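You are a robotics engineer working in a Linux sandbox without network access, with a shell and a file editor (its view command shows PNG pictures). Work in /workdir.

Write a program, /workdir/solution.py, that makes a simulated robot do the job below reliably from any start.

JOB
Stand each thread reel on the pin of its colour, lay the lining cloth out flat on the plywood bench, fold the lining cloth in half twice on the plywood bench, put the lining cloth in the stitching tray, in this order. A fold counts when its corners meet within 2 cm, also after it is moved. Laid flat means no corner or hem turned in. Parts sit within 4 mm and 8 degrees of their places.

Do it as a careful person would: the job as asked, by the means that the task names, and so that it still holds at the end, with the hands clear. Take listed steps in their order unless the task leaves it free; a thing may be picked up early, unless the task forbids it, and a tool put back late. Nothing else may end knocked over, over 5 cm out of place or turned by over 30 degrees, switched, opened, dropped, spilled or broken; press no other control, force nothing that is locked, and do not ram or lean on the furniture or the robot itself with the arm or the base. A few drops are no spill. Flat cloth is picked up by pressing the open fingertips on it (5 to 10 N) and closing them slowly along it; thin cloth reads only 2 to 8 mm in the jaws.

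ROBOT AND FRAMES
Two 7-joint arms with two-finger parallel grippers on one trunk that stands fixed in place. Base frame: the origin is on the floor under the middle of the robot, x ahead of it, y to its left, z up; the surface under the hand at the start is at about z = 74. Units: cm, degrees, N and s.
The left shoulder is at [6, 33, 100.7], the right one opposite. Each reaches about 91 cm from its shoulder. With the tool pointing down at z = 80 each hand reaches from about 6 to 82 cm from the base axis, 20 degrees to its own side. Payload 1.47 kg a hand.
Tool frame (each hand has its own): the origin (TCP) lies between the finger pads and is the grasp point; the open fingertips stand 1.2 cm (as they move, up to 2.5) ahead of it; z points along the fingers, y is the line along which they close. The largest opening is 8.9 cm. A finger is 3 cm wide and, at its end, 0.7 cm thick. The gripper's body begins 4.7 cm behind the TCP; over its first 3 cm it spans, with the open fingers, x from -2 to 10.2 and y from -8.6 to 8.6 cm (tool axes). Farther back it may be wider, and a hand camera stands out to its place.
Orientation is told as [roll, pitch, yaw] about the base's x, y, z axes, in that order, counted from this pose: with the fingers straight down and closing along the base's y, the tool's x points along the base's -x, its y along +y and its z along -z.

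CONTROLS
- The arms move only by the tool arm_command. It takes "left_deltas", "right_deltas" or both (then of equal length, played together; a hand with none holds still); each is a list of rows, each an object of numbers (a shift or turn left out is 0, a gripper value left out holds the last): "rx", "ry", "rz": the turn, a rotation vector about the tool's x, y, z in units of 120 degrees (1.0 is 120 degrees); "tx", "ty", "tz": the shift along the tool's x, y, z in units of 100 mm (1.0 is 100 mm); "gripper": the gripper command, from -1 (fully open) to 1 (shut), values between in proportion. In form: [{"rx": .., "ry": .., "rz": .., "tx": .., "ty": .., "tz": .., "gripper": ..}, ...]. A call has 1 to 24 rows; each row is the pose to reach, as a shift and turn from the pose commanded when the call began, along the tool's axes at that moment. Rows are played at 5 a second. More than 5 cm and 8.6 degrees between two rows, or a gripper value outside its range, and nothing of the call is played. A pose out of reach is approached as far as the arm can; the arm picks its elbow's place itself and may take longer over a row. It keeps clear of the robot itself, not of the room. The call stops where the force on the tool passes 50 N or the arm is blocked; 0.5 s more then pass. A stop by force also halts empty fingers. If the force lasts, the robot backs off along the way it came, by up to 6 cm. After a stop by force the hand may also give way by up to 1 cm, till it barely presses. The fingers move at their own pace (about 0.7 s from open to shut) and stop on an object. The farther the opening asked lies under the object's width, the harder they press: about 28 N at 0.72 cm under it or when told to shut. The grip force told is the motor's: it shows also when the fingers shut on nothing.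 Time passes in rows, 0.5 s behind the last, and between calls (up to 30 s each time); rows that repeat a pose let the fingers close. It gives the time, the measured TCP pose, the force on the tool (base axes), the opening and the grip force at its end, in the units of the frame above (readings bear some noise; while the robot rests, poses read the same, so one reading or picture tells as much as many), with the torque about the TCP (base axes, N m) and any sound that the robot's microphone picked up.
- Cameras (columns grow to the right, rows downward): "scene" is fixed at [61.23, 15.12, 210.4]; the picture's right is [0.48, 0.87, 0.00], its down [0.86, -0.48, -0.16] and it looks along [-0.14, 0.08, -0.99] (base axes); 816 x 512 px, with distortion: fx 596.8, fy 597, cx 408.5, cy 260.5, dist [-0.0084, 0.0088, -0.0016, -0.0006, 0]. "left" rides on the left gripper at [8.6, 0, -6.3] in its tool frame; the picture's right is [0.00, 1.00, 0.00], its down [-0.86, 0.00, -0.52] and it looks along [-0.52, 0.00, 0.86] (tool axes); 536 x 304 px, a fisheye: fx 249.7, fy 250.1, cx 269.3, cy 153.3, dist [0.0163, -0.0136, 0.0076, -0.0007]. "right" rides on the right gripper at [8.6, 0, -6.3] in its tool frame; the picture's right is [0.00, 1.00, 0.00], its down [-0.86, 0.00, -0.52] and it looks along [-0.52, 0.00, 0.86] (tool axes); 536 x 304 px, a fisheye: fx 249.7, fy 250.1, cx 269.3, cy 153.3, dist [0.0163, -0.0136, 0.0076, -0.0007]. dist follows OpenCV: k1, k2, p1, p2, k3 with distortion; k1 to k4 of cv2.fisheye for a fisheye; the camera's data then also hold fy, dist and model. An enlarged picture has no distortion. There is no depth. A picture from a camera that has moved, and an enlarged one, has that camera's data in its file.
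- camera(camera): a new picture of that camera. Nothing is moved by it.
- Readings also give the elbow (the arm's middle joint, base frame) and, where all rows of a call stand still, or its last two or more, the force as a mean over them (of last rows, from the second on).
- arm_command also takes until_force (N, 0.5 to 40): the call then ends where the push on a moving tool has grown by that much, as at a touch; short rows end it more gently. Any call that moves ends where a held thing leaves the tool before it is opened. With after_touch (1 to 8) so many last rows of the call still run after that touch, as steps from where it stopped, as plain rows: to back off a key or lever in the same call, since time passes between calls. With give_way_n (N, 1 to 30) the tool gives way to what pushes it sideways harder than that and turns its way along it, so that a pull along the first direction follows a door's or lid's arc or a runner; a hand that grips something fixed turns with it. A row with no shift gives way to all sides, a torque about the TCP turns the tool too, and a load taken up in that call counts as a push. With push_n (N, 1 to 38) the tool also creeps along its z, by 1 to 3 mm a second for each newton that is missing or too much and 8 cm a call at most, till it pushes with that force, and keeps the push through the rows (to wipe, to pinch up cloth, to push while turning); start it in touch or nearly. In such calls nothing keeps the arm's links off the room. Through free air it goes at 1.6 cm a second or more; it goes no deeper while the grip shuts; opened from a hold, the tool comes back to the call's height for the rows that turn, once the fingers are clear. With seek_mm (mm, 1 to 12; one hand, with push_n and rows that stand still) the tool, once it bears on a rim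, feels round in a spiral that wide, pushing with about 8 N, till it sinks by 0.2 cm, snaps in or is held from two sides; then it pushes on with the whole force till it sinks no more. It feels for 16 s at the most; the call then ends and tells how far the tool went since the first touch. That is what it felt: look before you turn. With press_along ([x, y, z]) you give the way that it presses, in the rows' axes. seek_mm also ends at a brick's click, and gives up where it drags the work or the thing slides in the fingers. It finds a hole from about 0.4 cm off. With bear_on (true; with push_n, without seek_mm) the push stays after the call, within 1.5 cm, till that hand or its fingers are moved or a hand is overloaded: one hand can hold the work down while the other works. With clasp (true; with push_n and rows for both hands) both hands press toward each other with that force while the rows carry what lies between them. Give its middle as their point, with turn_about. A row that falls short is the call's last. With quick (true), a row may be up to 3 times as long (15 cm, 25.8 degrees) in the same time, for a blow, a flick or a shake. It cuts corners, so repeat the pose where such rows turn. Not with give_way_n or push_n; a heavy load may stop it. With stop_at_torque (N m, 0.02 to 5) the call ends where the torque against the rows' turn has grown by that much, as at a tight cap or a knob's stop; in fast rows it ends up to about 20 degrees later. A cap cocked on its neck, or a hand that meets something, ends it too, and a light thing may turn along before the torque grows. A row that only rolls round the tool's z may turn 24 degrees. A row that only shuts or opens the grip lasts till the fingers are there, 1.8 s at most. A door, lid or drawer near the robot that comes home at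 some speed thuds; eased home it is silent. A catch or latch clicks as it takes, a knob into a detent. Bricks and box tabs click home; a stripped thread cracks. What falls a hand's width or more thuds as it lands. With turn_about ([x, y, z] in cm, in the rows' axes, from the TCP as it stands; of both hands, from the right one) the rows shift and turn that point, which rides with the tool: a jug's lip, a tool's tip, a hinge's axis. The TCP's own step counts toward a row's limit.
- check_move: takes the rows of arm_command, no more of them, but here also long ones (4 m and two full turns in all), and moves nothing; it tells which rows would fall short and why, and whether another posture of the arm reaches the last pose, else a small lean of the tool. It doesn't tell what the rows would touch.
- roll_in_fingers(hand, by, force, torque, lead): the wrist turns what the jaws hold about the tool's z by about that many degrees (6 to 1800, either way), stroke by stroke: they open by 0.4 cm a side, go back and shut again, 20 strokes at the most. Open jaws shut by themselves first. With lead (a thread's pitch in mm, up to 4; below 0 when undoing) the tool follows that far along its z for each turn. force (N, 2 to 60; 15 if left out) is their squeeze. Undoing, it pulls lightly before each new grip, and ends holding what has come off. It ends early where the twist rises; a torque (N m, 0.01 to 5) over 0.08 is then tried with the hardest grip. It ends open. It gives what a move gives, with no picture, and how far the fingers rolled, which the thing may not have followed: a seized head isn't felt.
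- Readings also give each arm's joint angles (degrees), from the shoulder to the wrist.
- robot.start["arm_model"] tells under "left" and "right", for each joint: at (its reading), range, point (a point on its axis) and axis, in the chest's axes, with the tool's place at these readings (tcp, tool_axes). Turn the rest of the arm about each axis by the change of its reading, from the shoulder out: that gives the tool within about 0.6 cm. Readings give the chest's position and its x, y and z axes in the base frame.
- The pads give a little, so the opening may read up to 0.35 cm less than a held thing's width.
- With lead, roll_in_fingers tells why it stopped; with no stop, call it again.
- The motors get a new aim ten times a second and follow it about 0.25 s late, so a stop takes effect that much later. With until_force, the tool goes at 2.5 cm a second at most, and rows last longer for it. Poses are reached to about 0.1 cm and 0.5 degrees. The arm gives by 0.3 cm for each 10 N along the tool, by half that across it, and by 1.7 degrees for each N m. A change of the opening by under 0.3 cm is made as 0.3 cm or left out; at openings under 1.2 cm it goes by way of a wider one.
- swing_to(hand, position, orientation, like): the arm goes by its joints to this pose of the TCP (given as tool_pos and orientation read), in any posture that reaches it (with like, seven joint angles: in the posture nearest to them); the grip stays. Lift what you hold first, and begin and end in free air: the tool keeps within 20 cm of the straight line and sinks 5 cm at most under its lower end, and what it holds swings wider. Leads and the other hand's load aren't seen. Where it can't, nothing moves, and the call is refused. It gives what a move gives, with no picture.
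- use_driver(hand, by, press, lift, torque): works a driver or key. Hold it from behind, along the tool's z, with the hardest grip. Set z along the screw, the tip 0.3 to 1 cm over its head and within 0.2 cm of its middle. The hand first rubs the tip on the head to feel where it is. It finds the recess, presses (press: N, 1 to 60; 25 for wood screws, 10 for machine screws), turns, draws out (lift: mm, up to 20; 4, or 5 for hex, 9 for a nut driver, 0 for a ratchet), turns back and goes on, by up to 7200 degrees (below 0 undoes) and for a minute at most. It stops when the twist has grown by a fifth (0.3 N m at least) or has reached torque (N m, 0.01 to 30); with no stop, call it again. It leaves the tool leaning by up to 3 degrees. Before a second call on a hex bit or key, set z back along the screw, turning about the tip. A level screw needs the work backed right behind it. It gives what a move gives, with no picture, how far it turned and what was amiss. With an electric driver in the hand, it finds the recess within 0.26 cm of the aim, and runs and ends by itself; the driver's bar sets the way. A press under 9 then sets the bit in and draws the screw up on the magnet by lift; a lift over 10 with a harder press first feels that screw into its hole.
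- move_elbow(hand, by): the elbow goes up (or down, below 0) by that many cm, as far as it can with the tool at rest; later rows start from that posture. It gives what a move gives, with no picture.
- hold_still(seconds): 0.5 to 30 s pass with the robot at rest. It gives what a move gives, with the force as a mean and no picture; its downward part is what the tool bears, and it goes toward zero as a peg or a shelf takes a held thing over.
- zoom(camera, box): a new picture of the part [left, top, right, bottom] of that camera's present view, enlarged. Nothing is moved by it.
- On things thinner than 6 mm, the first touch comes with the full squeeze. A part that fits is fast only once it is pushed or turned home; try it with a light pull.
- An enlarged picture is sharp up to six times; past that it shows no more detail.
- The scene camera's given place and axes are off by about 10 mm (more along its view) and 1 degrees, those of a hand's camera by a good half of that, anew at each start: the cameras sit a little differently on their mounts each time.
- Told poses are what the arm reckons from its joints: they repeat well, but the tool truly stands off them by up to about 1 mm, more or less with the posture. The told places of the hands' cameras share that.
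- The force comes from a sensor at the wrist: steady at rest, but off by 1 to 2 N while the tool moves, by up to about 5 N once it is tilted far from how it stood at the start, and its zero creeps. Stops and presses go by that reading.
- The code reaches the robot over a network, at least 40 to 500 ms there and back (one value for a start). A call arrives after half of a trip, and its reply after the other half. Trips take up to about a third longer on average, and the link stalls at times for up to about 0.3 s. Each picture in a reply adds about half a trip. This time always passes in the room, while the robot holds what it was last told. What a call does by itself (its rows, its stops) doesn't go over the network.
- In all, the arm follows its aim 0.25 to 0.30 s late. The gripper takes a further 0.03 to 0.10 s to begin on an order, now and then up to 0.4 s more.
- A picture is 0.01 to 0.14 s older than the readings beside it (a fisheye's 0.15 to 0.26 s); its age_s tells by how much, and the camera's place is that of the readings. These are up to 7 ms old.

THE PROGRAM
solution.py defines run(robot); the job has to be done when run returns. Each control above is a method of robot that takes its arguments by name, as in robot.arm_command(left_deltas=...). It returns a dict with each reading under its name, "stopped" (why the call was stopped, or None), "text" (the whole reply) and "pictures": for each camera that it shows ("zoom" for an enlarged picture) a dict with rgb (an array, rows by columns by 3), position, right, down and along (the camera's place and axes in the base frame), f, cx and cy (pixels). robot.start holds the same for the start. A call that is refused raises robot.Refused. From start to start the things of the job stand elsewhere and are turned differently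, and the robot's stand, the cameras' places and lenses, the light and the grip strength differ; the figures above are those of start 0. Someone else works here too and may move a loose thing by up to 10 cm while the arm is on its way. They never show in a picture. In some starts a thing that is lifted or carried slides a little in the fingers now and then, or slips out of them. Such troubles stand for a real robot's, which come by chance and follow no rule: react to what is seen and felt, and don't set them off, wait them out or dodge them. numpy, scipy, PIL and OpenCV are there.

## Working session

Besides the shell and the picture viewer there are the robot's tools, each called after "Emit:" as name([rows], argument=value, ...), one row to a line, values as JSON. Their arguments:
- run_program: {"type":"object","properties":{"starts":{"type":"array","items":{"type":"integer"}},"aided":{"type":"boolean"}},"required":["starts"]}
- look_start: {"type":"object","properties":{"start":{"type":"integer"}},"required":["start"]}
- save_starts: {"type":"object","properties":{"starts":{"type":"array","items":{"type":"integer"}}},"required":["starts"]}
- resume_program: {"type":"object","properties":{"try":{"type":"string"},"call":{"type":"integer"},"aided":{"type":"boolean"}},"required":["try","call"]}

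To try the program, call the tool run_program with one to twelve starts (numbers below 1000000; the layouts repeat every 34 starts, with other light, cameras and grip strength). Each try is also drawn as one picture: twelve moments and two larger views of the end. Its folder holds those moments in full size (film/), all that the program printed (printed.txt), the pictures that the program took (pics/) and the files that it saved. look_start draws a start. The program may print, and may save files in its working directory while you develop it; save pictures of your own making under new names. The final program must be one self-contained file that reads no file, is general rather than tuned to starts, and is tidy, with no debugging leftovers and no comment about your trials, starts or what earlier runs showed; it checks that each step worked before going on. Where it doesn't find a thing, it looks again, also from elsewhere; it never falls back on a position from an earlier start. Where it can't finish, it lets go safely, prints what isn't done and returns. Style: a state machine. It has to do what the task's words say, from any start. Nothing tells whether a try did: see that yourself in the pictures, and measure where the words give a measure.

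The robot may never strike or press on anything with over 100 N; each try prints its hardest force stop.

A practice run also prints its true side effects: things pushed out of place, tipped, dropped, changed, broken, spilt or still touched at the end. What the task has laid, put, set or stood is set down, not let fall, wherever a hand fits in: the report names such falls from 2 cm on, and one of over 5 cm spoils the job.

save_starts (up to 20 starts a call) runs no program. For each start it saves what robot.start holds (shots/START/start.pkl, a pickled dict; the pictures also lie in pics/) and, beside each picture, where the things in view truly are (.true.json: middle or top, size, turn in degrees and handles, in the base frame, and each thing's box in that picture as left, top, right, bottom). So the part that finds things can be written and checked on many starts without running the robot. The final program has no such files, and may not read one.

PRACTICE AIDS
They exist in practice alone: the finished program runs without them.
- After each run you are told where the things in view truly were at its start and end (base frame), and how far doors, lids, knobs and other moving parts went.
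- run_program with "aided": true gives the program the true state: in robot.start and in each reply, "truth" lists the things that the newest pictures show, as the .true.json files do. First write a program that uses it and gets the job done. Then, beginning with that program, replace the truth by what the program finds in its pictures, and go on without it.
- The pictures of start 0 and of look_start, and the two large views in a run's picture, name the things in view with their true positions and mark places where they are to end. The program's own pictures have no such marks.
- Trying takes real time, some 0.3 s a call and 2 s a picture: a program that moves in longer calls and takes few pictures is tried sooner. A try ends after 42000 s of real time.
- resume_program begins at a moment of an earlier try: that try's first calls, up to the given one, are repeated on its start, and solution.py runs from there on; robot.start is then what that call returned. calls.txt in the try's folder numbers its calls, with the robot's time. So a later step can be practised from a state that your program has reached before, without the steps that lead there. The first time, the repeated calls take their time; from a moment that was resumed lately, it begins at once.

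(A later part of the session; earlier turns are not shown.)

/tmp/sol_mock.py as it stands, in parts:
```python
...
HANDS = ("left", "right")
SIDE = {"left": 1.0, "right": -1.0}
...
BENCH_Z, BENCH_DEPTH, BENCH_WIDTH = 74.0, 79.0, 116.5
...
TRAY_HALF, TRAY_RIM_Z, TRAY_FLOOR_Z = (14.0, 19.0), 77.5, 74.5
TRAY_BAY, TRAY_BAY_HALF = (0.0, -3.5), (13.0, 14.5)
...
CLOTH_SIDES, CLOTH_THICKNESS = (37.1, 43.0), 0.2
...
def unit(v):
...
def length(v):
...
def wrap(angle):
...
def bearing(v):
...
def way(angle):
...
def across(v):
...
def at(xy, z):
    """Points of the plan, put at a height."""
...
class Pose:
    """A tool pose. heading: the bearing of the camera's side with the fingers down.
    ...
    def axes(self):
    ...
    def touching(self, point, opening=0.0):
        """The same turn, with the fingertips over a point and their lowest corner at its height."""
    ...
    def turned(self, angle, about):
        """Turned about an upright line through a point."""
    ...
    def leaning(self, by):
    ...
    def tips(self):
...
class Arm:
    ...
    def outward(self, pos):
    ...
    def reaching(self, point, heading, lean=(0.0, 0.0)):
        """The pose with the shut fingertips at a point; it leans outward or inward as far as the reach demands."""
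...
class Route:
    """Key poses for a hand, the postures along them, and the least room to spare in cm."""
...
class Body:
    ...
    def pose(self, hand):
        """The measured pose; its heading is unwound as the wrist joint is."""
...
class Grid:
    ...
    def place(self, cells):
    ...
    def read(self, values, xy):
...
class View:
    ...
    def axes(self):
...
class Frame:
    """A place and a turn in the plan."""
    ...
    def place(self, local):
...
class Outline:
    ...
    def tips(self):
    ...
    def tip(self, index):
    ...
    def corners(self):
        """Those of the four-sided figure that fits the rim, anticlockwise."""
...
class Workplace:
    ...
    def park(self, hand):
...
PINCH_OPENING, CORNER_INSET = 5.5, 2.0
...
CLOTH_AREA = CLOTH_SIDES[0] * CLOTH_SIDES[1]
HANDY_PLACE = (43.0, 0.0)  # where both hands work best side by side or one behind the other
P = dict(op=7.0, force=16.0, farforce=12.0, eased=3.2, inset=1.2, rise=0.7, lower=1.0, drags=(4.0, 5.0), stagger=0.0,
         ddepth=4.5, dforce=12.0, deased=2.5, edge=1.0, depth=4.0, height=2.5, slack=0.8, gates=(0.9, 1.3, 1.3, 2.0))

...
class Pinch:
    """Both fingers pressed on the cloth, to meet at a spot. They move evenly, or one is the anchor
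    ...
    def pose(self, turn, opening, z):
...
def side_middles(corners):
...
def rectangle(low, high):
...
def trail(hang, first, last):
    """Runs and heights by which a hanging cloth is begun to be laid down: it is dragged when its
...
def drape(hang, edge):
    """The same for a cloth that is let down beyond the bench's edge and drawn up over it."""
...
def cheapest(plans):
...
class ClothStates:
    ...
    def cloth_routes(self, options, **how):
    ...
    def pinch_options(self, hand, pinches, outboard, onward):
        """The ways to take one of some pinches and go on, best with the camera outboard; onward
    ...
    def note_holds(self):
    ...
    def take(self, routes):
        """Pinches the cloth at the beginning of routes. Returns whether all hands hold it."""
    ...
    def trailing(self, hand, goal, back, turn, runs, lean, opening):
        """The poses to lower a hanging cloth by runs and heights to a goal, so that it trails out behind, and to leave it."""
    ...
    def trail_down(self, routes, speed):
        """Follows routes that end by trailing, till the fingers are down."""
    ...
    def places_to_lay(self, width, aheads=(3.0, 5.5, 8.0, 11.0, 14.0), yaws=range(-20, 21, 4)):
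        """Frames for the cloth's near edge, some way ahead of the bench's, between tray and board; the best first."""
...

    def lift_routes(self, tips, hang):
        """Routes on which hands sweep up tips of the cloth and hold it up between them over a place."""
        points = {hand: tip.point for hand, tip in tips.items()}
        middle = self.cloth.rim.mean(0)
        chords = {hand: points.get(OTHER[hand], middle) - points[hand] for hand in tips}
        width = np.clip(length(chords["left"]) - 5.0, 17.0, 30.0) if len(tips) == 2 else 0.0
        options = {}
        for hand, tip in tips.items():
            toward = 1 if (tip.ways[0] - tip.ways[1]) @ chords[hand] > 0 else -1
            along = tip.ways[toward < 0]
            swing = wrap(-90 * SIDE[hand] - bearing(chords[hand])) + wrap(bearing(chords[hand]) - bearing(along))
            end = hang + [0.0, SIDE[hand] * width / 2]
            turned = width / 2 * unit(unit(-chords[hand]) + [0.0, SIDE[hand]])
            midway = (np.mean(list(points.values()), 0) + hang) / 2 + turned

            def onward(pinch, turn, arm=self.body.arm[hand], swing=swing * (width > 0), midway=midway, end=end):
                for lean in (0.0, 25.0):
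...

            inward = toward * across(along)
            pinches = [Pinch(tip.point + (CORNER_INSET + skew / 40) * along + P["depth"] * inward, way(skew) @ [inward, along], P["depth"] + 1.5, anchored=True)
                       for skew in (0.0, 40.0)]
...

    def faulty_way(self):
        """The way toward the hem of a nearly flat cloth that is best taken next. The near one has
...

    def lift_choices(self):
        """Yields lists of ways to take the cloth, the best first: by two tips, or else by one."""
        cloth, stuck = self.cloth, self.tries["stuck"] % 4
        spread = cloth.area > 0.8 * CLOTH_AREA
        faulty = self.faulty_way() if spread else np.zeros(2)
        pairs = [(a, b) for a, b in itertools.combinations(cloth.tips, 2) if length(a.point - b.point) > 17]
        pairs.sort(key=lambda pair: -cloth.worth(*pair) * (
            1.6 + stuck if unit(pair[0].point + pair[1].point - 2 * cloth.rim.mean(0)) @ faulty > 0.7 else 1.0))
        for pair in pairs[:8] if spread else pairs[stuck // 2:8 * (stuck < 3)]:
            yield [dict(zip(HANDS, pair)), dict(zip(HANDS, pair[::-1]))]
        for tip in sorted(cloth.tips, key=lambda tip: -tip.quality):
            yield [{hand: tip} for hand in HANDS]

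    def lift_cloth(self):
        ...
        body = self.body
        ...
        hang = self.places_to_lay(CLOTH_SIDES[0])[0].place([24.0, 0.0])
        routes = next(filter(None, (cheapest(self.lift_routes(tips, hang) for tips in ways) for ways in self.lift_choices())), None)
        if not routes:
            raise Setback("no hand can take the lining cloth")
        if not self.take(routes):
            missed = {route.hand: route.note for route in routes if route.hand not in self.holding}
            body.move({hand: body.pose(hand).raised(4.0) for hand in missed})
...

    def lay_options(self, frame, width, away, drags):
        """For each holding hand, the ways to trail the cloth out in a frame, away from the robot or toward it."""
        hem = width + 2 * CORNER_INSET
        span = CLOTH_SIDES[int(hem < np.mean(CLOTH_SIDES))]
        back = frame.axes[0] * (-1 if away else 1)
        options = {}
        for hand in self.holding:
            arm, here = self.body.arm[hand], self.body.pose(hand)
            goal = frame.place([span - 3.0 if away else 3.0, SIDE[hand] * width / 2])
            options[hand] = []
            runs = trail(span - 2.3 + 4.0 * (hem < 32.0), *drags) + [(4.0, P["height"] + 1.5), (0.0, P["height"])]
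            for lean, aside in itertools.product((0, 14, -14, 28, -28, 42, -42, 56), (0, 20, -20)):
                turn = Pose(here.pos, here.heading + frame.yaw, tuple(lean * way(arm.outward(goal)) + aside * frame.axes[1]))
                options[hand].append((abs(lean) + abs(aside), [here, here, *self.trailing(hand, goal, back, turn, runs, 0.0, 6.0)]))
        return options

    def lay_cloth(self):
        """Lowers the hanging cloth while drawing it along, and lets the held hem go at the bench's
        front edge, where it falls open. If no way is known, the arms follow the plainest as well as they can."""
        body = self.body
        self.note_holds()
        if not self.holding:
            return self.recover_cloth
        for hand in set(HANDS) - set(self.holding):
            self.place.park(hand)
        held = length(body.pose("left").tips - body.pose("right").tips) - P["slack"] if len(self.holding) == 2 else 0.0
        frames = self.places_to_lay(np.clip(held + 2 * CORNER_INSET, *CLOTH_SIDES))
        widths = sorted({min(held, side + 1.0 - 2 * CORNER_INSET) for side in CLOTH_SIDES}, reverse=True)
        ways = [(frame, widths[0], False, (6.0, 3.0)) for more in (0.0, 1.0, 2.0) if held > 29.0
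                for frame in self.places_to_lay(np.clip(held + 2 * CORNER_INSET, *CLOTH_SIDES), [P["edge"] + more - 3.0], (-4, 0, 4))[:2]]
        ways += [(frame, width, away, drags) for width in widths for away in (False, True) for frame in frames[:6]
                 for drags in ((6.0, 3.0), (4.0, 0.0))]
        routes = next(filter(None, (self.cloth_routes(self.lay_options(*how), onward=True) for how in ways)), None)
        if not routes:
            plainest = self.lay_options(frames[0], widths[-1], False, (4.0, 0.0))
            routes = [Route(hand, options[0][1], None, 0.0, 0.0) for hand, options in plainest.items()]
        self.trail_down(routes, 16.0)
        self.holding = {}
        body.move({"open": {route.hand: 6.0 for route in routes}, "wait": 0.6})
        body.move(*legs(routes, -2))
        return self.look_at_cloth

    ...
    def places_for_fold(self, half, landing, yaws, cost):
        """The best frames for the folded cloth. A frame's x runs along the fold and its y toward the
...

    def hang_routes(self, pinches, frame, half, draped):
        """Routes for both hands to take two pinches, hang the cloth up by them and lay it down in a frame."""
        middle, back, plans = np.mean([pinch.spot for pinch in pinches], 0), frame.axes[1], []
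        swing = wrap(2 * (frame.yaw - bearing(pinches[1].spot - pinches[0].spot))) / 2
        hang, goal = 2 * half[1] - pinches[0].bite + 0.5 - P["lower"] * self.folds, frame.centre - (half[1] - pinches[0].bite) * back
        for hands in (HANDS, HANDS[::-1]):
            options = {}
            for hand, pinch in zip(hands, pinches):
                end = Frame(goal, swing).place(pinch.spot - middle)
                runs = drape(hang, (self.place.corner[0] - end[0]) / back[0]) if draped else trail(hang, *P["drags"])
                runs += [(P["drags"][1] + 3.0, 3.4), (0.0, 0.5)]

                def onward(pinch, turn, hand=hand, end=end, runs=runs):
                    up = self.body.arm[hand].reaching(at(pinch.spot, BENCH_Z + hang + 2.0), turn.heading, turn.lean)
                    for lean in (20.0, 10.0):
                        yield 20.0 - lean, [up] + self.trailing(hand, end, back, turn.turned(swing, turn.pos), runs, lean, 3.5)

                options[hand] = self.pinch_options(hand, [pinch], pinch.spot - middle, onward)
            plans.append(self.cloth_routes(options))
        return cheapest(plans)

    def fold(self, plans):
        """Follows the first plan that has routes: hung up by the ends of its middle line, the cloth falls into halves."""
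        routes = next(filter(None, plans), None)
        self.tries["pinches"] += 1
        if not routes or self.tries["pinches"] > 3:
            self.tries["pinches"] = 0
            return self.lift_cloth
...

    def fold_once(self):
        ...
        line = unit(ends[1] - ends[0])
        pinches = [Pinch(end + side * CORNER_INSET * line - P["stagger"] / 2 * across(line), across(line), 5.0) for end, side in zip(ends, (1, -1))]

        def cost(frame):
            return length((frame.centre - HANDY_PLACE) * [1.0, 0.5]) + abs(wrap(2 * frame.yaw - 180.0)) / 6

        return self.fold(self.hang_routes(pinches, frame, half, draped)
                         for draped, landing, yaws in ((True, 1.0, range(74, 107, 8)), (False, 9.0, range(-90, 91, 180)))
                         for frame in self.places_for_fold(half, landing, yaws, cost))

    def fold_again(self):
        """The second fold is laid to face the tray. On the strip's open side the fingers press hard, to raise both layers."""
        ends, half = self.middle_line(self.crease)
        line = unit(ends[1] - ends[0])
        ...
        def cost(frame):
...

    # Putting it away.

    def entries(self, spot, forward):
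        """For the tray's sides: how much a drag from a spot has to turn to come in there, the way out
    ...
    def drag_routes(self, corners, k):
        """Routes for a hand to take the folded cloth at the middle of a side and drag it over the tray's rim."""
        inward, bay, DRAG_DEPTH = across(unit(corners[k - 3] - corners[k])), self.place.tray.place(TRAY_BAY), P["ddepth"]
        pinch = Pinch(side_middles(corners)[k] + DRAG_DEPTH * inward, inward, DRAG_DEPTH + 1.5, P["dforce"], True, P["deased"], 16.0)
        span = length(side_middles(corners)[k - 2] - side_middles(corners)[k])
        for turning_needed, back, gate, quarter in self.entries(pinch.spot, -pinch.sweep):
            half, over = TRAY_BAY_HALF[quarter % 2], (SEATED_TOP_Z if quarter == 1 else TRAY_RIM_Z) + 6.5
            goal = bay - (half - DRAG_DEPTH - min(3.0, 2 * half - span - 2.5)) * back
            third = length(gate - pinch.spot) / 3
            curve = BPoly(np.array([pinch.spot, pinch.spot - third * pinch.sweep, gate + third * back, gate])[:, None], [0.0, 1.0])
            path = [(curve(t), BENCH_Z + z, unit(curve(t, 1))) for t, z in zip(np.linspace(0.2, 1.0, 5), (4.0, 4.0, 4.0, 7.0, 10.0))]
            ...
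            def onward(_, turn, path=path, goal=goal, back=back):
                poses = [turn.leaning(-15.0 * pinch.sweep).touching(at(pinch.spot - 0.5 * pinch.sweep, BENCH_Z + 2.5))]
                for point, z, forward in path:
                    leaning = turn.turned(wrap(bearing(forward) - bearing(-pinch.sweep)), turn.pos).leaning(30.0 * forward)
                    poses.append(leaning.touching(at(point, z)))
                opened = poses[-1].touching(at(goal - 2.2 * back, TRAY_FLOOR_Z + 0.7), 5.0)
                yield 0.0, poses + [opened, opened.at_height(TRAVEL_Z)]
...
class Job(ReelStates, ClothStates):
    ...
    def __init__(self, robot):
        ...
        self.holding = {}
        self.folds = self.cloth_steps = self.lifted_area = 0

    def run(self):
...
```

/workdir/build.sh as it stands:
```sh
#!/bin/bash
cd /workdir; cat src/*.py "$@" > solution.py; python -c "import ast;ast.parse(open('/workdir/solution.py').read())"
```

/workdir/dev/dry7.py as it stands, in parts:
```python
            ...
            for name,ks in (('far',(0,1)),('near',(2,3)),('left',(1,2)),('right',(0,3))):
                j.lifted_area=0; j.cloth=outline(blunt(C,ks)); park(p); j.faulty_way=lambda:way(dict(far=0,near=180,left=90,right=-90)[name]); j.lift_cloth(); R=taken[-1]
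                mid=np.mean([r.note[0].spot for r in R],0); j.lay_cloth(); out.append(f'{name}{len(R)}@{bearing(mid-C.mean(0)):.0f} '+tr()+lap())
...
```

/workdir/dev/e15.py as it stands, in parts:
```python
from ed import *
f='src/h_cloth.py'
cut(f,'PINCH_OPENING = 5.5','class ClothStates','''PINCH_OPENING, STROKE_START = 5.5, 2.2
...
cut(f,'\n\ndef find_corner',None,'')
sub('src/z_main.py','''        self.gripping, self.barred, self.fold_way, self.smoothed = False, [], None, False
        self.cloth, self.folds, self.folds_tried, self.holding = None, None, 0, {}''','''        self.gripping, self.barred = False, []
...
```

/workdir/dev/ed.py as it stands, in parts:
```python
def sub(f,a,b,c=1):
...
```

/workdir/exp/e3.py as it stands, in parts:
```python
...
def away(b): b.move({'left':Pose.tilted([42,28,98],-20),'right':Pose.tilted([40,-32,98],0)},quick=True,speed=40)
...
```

```bash
cd /workdir && cp -r src old/src_055 && cat dev/ed.py && cat > /tmp/e.py <<'EOF'
from ed import *
f='src/h_cloth.py'
sub(f,'''P = dict(op=7.0, force=16.0, farforce=12.0, eased=3.2, inset=1.2, rise=0.7, lower=1.0, drags=(4.0, 5.0), stagger=0.0,
         ddepth=4.5,''','''P = dict(op=8.0, force=14.0, farforce=12.0, eased=2.8, inset=0.8, rise=0.8, lower=1.0, drags=(4.0, 5.0), stagger=0.5,
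         draped=True, dridge=True, dop=7.0, dinset=1.0, ddepth=4.5,''')
sub(f,'''            pinches = [Pinch(tip.point + (CORNER_INSET + skew / 40)''','''            if width and way(bearing(inward) + swing)[0] < 0 and not backward:
                return []
            pinches = [Pinch(tip.point + (CORNER_INSET + skew / 40)''')
sub(f,'''    def lift_routes(self, tips, hang):
        """Routes on which hands sweep up tips of the cloth and hold it up between them over a place."""''',
'''    def lift_routes(self, tips, hang, backward):
        """Routes on which hands sweep up tips of the cloth and hold it up between them over a place.
        Unless it may be backward, the hem that they have swept up ends facing the robot."""''')
sub(f,'''        routes = next(filter(None, (cheapest(self.lift_routes(tips, hang) for tips in ways) for ways in self.lift_choices())), None)''',
'''        routes = next(filter(None, (cheapest(self.lift_routes(tips, hang, backward) for tips in ways)
                                    for ways in self.lift_choices() for backward in (False, True))), None)''')
s=open('/workdir/'+f).read()
a=s.index('    def faulty_way(self):'); b=s.index('        for pair in pairs[:8] if spread')
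s=s[:a]+'''    def lift_choices(self):
        """Yields lists of ways to take the cloth, the best first: by two tips, or else by one. A cloth
        that is nearly flat is best taken by another hem than last time."""
        cloth, stuck = self.cloth, self.tries["stuck"] % 4
        spread = cloth.area > 0.8 * CLOTH_AREA
        wanted = [180.0] if self.laid_away else [0.0] if stuck == 2 else [90.0, -90.0, 180.0][:2 + (cloth.area < 0.9 * CLOTH_AREA and not stuck)]

        def worth(pair):
            side = unit(pair[0].point + pair[1].point - 2 * cloth.rim.mean(0))
            return cloth.worth(*pair) * (1.6 + stuck if spread and any(side @ way(angle) > 0.7 for angle in wanted) else 1.0)

        pairs = sorted(((a, b) for a, b in itertools.combinations(cloth.tips, 2) if length(a.point - b.point) > 17), key=worth, reverse=True)
'''+s[b:]
a=s.index('    def lay_options(self'); b=s.index('        self.trail_down(routes, 16.0)')
s=s[:a]+'''    def lay_options(self, frame, width, away, drags):
        """For each holding hand, the ways to trail the cloth out in a frame, away from the robot or
        toward it. Without drags it is draped over the bench's edge."""
        hem = width + 2 * CORNER_INSET
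        span = CLOTH_SIDES[int(hem < np.mean(CLOTH_SIDES))]
        back, hang = frame.axes[0] * (-1 if away else 1), span - 2.3 + 4.0 * (hem < 32.0)
        options = {}
        for hand in self.holding:
            arm, here = self.body.arm[hand], self.body.pose(hand)
            goal = frame.place([span - 3.0 if away else 3.0, SIDE[hand] * width / 2])
            options[hand] = []
            runs = trail(hang, *drags) if drags else drape(hang, (self.place.corner[0] - goal[0]) / back[0])
            runs += [(4.0, P["height"] + 1.5), (0.0, P["height"])]
            for lean, aside in itertools.product((0, 14, -14, 28, -28, 42, -42, 56), (0, 20, -20)):
                turn = Pose(here.pos, here.heading + frame.yaw, tuple(lean * way(arm.outward(goal)) + aside * frame.axes[1]))
                options[hand].append((abs(lean) + abs(aside), [here, here, *self.trailing(hand, goal, back, turn, runs, 0.0, 6.0)]))
        return options

    def lay_cloth(self):
        """Lowers the hanging cloth while drawing it along, so that the side that was up stays up. One
        of two hems hangs free over the bench's front edge, where it falls open. If no way is known,
        the arms follow the plainest as well as they can."""
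        body = self.body
        self.note_holds()
        if not self.holding:
            return self.recover_cloth
        for hand in set(HANDS) - set(self.holding):
            self.place.park(hand)
        held = length(body.pose("left").tips - body.pose("right").tips) - P["slack"] if len(self.holding) == 2 else 0.0
        hem = np.clip(held + 2 * CORNER_INSET, *CLOTH_SIDES)
        backward = sum(way(bearing(pinch.sweep) + body.pose(hand).heading - turn.heading)[0] for hand, (pinch, turn) in self.holding.items()) < 0
        frames = self.places_to_lay(hem)
        widths = sorted({min(held, side + 1.0 - 2 * CORNER_INSET) for side in CLOTH_SIDES}, reverse=True)
        ways = [(frame, widths[0], backward, None if backward else (6.0, 3.0)) for ahead in ((4.0, 6.0) if backward else (-2.0, -1.0, 0.0))
                if held > 29.0 for frame in self.places_to_lay(hem, [ahead], (-4, 0, 4))[:2]]
        ways += [(frame, width, away, drags) for width in widths for away in (backward, not backward) for frame in frames[:6]
                 for drags in ((6.0, 3.0), (4.0, 0.0))]
        routes = next(filter(None, (self.cloth_routes(self.lay_options(*how), onward=True) for how in ways)), None)
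        if not routes:
            plainest = self.lay_options(frames[0], widths[-1], False, (4.0, 0.0))
            routes = [Route(hand, options[0][1], None, 0.0, 0.0) for hand, options in plainest.items()]
        self.laid_away = routes[0].keys[-3].tips[0] > routes[0].keys[-4].tips[0]
'''+s[b:]
a=s.index('    def hang_routes(self'); b=s.index('    def fold(self, plans)')
s=s[:a]+'''    def hang_routes(self, pinches, frame, half, draped):
        """Routes for both hands to take two pinches, hang the cloth up by them and lay it down in a frame."""
        middle, back, plans = np.mean([pinch.spot for pinch in pinches], 0), frame.axes[1], []
        hang, goal = 2 * half[1] - pinches[0].bite + 0.5 - P["lower"] * self.folds * (not draped), frame.centre - (half[1] - pinches[0].bite) * back
        for pair in (pinches, pinches[::-1]):
            lie = bearing(pair[0].spot - pair[1].spot)
            swing = wrap(frame.yaw % 180 - lie) if draped else wrap(2 * (frame.yaw - lie)) / 2
            if abs(swing) > 130.0:
                continue
            options = {}
            for hand, pinch in zip(HANDS, pair):
                end = Frame(goal, swing).place(pinch.spot - middle)
                runs = drape(hang, (self.place.corner[0] - end[0]) / back[0]) if draped else trail(hang, *P["drags"])
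                runs += [(P["drags"][1] + 3.0, 3.4), (0.0, 0.5)]
                midway = Frame((middle + goal + 12.0 * back) / 2, swing / 2).place(pinch.spot - middle)

                def onward(pinch, turn, hand=hand, end=end, runs=runs, midway=midway, swing=swing):
                    up = [self.body.arm[hand].reaching(at(point, BENCH_Z + hang + 2.0), tool.heading, tool.lean)
                          for point, tool in ((pinch.spot, turn), (midway, turn.turned(swing / 2, turn.pos)))[:1 + (abs(swing) > 45.0)]]
                    for lean in (20.0, 10.0):
                        yield 20.0 - lean, up + self.trailing(hand, end, back, turn.turned(swing, turn.pos), runs, lean, 3.5)

                options[hand] = self.pinch_options(hand, [pinch], pinch.spot - middle, onward)
            plans.append(self.cloth_routes(options))
        return cheapest(plans)

'''+s[b:]
a=s.index('        def cost(frame):\n            turn, *_ = self.entries'); b=s.index('    # Putting it away.')
s=s[:a]+'''        def cost(frame):
            turn, *_ = self.entries(frame.place([0.0, -half[1]]), -frame.axes[1])[0]
            return turn / 3 + abs(wrap(4 * (frame.yaw - bearing(line)))) / 12 + length(frame.centre - HANDY_PLACE) / 2

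        ways = [(True, 1.0, range(66, 99, 8)), (False, 9.0, bearing(line) + np.add.outer((0, 180), range(-30, 31, 10)).ravel())]
        frames = [(frame, draped) for draped, landing, yaws in ways[::1 if P["draped"] else -1] for frame in self.places_for_fold(half, landing, yaws, cost)]
        return self.fold(self.hang_routes(pinches, frame, half, draped) for foresight in (True, False) for frame, draped in frames
                         if not foresight or self.drag_routes(frame.place(rectangle(-half, half)), 0))

'''+s[b:]
open('/workdir/'+f,'w').write(s)
sub(f,'- P["stagger"] / 2 * across(line)','+ P["stagger"] / 2 * across(line)')
sub(f,'''        inward, bay, DRAG_DEPTH = across(unit(corners[k - 3] - corners[k])), self.place.tray.place(TRAY_BAY), P["ddepth"]
        pinch = Pinch(side_middles(corners)[k] + DRAG_DEPTH * inward, inward, DRAG_DEPTH + 1.5, P["dforce"], True, P["deased"], 16.0)
''','''        inward, bay, DRAG_DEPTH = across(unit(corners[k - 3] - corners[k])), self.place.tray.place(TRAY_BAY), P["ddepth"]
        pinch = Pinch(side_middles(corners)[k] + DRAG_DEPTH * inward, inward, DRAG_DEPTH + 1.5, P["dforce"], True, P["deased"], 16.0)
        if P["dridge"]:
            DRAG_DEPTH = P["dinset"]
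            pinch = Pinch(side_middles(corners)[k] + DRAG_DEPTH * inward, across(inward), P["dop"], P["dforce"], eased=P["deased"], most_tilt=16.0)
''')
sub(f,'self.entries(pinch.spot, -pinch.sweep)','self.entries(pinch.spot, -inward)')
sub(f,'pinch.spot - third * pinch.sweep','pinch.spot - third * inward')
sub(f,'[turn.leaning(-15.0 * pinch.sweep).touching(at(pinch.spot - 0.5 * pinch.sweep, BENCH_Z + 2.5))]','[turn.leaning(-15.0 * inward * pinch.anchored).touching(at(pinch.spot - 0.5 * inward, BENCH_Z + 2.5))]')
sub(f,'bearing(-pinch.sweep)), turn.pos).leaning(30.0 * forward)','bearing(-inward)), turn.pos).leaning((30.0 if pinch.anchored else 15.0) * forward)')
sub(f,'at(goal - 2.2 * back, TRAY_FLOOR_Z + 0.7), 5.0)','at(goal - 2.2 * back * pinch.anchored, TRAY_FLOOR_Z + 0.7), 5.0)')
sub(f,'''        if not self.take(routes):
            self.spread(''','''        if not self.take(routes) or max(map(self.body.opening, HANDS)) > 0.8:
            self.spread(''')
sub('src/z_main.py','self.folds = self.cloth_steps = self.lifted_area = 0','self.folds = self.cloth_steps = self.lifted_area = 0\n        self.laid_away = False')
EOF
cd dev && PYTHONPATH=. python /tmp/e.py && cd .. && ./build.sh exp/dbg.py && cp solution.py /tmp/sol_mock.py && cd dev && sed -i "s/j.faulty_way=lambda:way(dict(far=0,near=180,left=90,right=-90)\[name\]); //" dry7.py && (LIFT=0 timeout 280 python dry7.py 0 1 2 3 4 5 8 16 33 | cut -c1-250 > /tmp/m1.txt & LIFT=0 WIDE=1 timeout 280 python dry7.py 1 4 8 16 23 28 33 | cut -c1-250 > /tmp/m2.txt; wait; cat /tmp/m1.txt /tmp/m2.txt)
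```

```text
def sub(f,a,b,c=1):
    f='/workdir/'+f; s=open(f).read(); assert a in s,(f,a); open(f,'w').write(s.replace(a,b,c))
def cut(f,a,b,new):
    f='/workdir/'+f; s=open(f).read(); i=s.index(a); j=s.index(b,i) if b else len(s); open(f,'w').write(s[:i]+new+s[j:])
0 | 20 y43 free 1,-2 | f1 n14 [46. 43.]/-90 free0 l[16, 0](4s) | Setback('NOFOLD')
1 | 20 y14 free 3,1 | f1D n1 [42. 15.]/90 free3 l[0, 0](1s) | f2D n1 [38.  5.]/66 free5 l[0, 16](2s) | D r l0 top84 sw-104(0s)
2 | 25 y4 free 1,-1 | f1D n1 [43.  6.]/90 free4 l[0, 0](1s) | f2D n1 [37. -6.]/90 free3 l[16, 0](1s) | D r l0 top84 sw-59(0s)
3 | 20 y11 free 2,-1 | f1D n1 [42. 13.]/90 free3 l[0, 0](2s) | f2D n4 [36.  3.]/66 free3 l[7, 16](3s) | D r l0 top88 sw-44(0s)
4 | 25 y18 free 2,-1 | f1D n1 [41. 18.]/98 free2 l[0, 0](1s) | f2D n1 [43. 12.]/90 free3 l[7, 7](2s) | D r l7 top84 sw-94(0s)
5 | 20 y8 free 3,0 | f1D n1 [40.  7.]/90 free5 l[7, 0](1s) | f2D n8 [36.  1.]/66 free3 l[7, 16](11s) | Setback('NODRAG')
8 | 25 y10 free 2,-1 | f1D n1 [43. 10.]/90 free2 l[0, 0](1s) | f2D n4 [45.  4.]/82 free2 l[0, 16](4s) | D r l0 top84 sw-117(0s)
16 | 25 y11 free 2,-1 | f1D n1 [41. 12.]/90 free2 l[0, 0](1s) | f2 n1 [39.  4.]/0 free3 l[0, 16](3s) | D r l0 top88 sw52(0s)
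33 | 25 y18 free 5,2 | f1D n1 [43. 16.]/90 free3 l[0, 0](1s) | f2D n1 [43.  8.]/90 free3 l[7, 16](1s) | D r l0 top84 sw-105(0s)
1 | 20 y14 free 3,1 | f1D n1 [34. 13.]/90 free2 l[0, 0](2s) | f2D n7 [46.  7.]/66 free3 l[0, 16](6s) | D r l0 top84 sw-104(0s)
4 | 25 y18 free 2,-1 | f1D n2 [41. 16.]/74 free1 l[7, 0](1s) | f2 n12 [43. 16.]/-6 free6 l[7, 16](11s) | D r l0 top84 sw92(0s)
8 | 25 y10 free 2,-1 | f1D n1 [37.  8.]/90 free2 l[28, 16](2s) | f2D n7 [45.  6.]/66 free4 l[0, 16](6s) | D r l0 top84 sw-101(0s)
16 | 25 y11 free 2,-1 | f1D n1 [37. 10.]/90 free1 l[7, 0](1s) | f2 n8 [37. -2.]/0 free3 l[7, 16](8s) | D r l0 top88 sw52(0s)
23 | 20 y4 free 1,-1 | Setback('NOFOLD')
28 | 20 y16 free 3,1 | f1D n1 [32. 16.]/90 free2 l[0, 0](1s) | f2 n5 [36. 14.]/0 free7 l[7, 16](7s) | D r l16 top89 sw76(0s)
33 | 25 y18 free 5,2 | f1D n1 [41. 18.]/90 free2 l[0, 0](1s) | Setback('NOFOLD')
```

```bash
cd /workdir; ls; wc -l src/*.py; cat exp/x11.py; cat exp/dbg.py; cat exp/quick.py; cat build.sh
```

```text
__pycache__
build.sh
dev
exp
joints.jsonl
log.txt
old
pics
runs
shots
solution.py
src
start0
tmp
    73 src/a_head.py
   224 src/b_arm.py
   283 src/c_body.py
   143 src/d_view.py
   232 src/e_find.py
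   118 src/e_outline.py
   250 src/f_world.py
   384 src/g_reels.py
   548 src/h_cloth.py
    59 src/z_main.py
  2314 total

LIMIT[:]=[2600,3000]
_rng=np.random.default_rng()
_c=lambda *a:a[_rng.integers(len(a))]
def draw():
    c=_c
    P.update(op=c(7.,8.),force=c(14.,18.),eased=c(2.8,3.4),rise=c(.4,.7),lower=c(.3,1.3),inset=c(.8,1.5))
    log('PARAM',{k:P[k] for k in('op','force','eased','rise','lower','inset')})
_look=Job.look_at_cloth
def _look2(self):
    n=_look(self)
    if n is None: log('DONE'); n=self.lift_cloth
    if n==self.fold_again: draw()
    return n
_look2.__name__='look_at_cloth'
Job.look_at_cloth=_look2
P['gates']=(.9,1.5,2.0,2.5)
MOST_SECONDS=9000


import time as _time, json as _json, traceback as _tb
np.set_printoptions(precision=2,suppress=True,linewidth=200)
_t0=_time.time()
_log=open('log.txt','w')
_n=[0]
LIMIT=[3300,900]
class _Watchdog(BaseException): pass
_states=[0]; _cloth=[0]
def log(*a,**k): print(*a,file=_log,flush=True,**k)
def truth(b,name): return [t for t in b.readings.get('truth',[]) if t['name']==name]
def cloth_truth(b):
    c=truth(b,'lining cloth')
    return c[0] if c else None
_jl=open('joints.jsonl','w')
_call=Body.call
def _logged(self,control,**a):
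    if _time.time()-_t0>LIMIT[0] or _n[0]>LIMIT[1]:
        log('WATCHDOG'); raise _Watchdog()
    _n[0]+=1; before={h:self.joints(h) for h in HANDS}
    try: r=_call(self,control,**a)
    except self.robot.Refused as e:
        log(f'  #{_n[0]} REFUSED',e); raise
    _jl.write(_json.dumps({'n':_n[0],'control':control,'args':a,**{k:v for k,v in r.items() if k not in('pictures',)}})+'\n'); _jl.flush()
    if control in('camera','zoom'):
        log(f"  #{_n[0]} {control} {a['camera']}")
        for p in r['pictures'].values(): p['n']=_n[0]
        return r
    s=f"  #{_n[0]} [{r.get('time_s',0):.1f}s real {_time.time()-_t0:.0f} cpu {_time.process_time():.0f}] {control[:5]} { {k:v for k,v in a.items() if isinstance(v,(int,float))} or ''}"
    for h in HANDS:
        if h+'_deltas' in a or a.get('hand')==h:
            p=self.pose(h); s+=f" {h[0].upper()} {p.pos} h{p.heading:.0f} l{np.round(p.lean)} w{self.opening(h)} F{self.force(h)} T{np.round(np.array(r[h+'_wrist_torque'])@p.axes,2)}"
            if 'like' in a: s+=f" dq {np.abs(self.joints(h)-before[h]).max():.0f} off {np.abs(self.joints(h)-a['like']).max():.1f}"
    log(s)
    ex=[l for l in r['text'].split('\n') if not l.startswith(('left_','right_','chest','time_s','left joints','right joints','taken','stops so far','hardest'))]
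    if ex: log('       ',' '.join(ex)[:260])
    c=cloth_truth(self)
    if c and _cloth[0] and control=='arm_command': log('      C',' '.join(','.join(map(str,p)) for p in c['own_corners']),c['lies_open'],c['top_z'])
    return r
Body.call=_logged
_enter=Job.enter
def _entered(self,state):
    _states[0]+=1
    if _states[0]>600 or _time.time()-_t0>LIMIT[0]:
        log('WATCHDOG'); raise _Watchdog()
    log('STATE',state.__name__,*([self.colour,self.hand,self.tilt,self.spot] if 'reel' in state.__name__ else []))
    try: nxt=_enter(self,state)
    except (Setback,self.body.robot.Refused) as e:
        log('SETBACK',e); raise
    except Exception:
        log('CRASH',_tb.format_exc()); raise
    if state.__name__=='begin_cloth': _cloth[0]=1
    if state.__name__=='look_at_cloth':
        o=self.cloth; c=cloth_truth(self.body)
        log(f'  LOOK #{_n[0]} area {o.area:.0f} sides {o.sides} uneven {o.unevenness:.1f} folds {self.cloth_steps-1 if self.cloth_steps else None} stuck {self.tries["stuck"]}',c and (c['lies_open'],c['own_corners']))
    if state.__name__ in('survey','begin_cloth'):
        p=self.place
        for c in p.cameras.values(): log('CAM',c.name,c.error)
        log('PLACE',p.corner,p.tray,p.board,p.standing)
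        _json.dump({'cams':{c.name:[c.error.tolist(),c.wood.tolist()] for c in p.cameras.values()},'corner':p.corner.tolist(),'tray':[*p.tray.centre,p.tray.yaw],'board':p.board and [*p.board.centre,p.board.yaw]},open('calib.json','w'))
    if state.__name__=='find_reel': log('  LYING',self.lying,self.place.standing.get(self.colour))
    if self.body.readings.get('truth') and 'reel' in state.__name__ and state.__name__ not in('choose_reel','plan_reel'):
        log('  TRUTH',[(*t['centre'],t['tilt']) for t in truth(self.body,'thread reel')])
    return nxt
Job.enter=_entered
_pinch=Job.pinch
def _pinched(self,grips):
    _pinch(self,grips)
    for h,(p,t) in grips.items(): log(f'  PINCH {h} spot {p.spot} in {bearing(p.sweep):.0f} ridge {not p.anchored} open {p.opening} F {p.force} h{t.heading:.0f} lean {np.round(t.lean)} -> w {self.body.opening(h)}')
Job.pinch=_pinched
_trail=Job.trail_down
def _trailed(self,routes,speed):
    r=routes[0]; d=r.keys[-3].tips-r.keys[-7].tips
    log(f'  TRAIL hands {len(routes)} dir {bearing(d):.0f} run {length(d[:2]):.0f}',*[f'{r.hand} {r.keys[-3].tips} h{r.keys[-3].heading:.0f} l{np.round(r.keys[-3].lean)}' for r in routes])
    _trail(self,routes,speed)
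Job.trail_down=_trailed
_run=run
def run(robot):
    try: _run(robot)
    except _Watchdog: print('WATCHDOG')

# practice only: stand the loose reels aside instead of pinning them
def _choose(self):
    p=self.place
    for c in COLOURS:
        if self.tries[c]<8 and (c not in p.standing or p.standing[c][1]<p.board.centre[1]-5):
            self.colour=c; self.tries[c]+=1
            if c not in p.standing: return self.find_reel
            for tilt in GRIP_TILTS:
                if not self.reel_route('left',p.standing[c],tilt,REEL_OPENING): continue
                for x in (52,58,46,64,40):
                    s=at([x,p.board.centre[1]+10],79.6)
                    if min(length(s[:2]-t[:2]) for t in p.standing.values())>5 and self.reel_route('left',s,tilt,REEL_OPENING):
                        self.hand,self.tilt,self.spot='left',tilt,s; return self.take_reel
            return self.choose_reel
    return self.begin_cloth
_choose.__name__='choose_reel'
Job.choose_reel=_choose
#!/bin/bash
cd /workdir; cat src/*.py "$@" > solution.py; python -c "import ast;ast.parse(open('/workdir/solution.py').read())"
```

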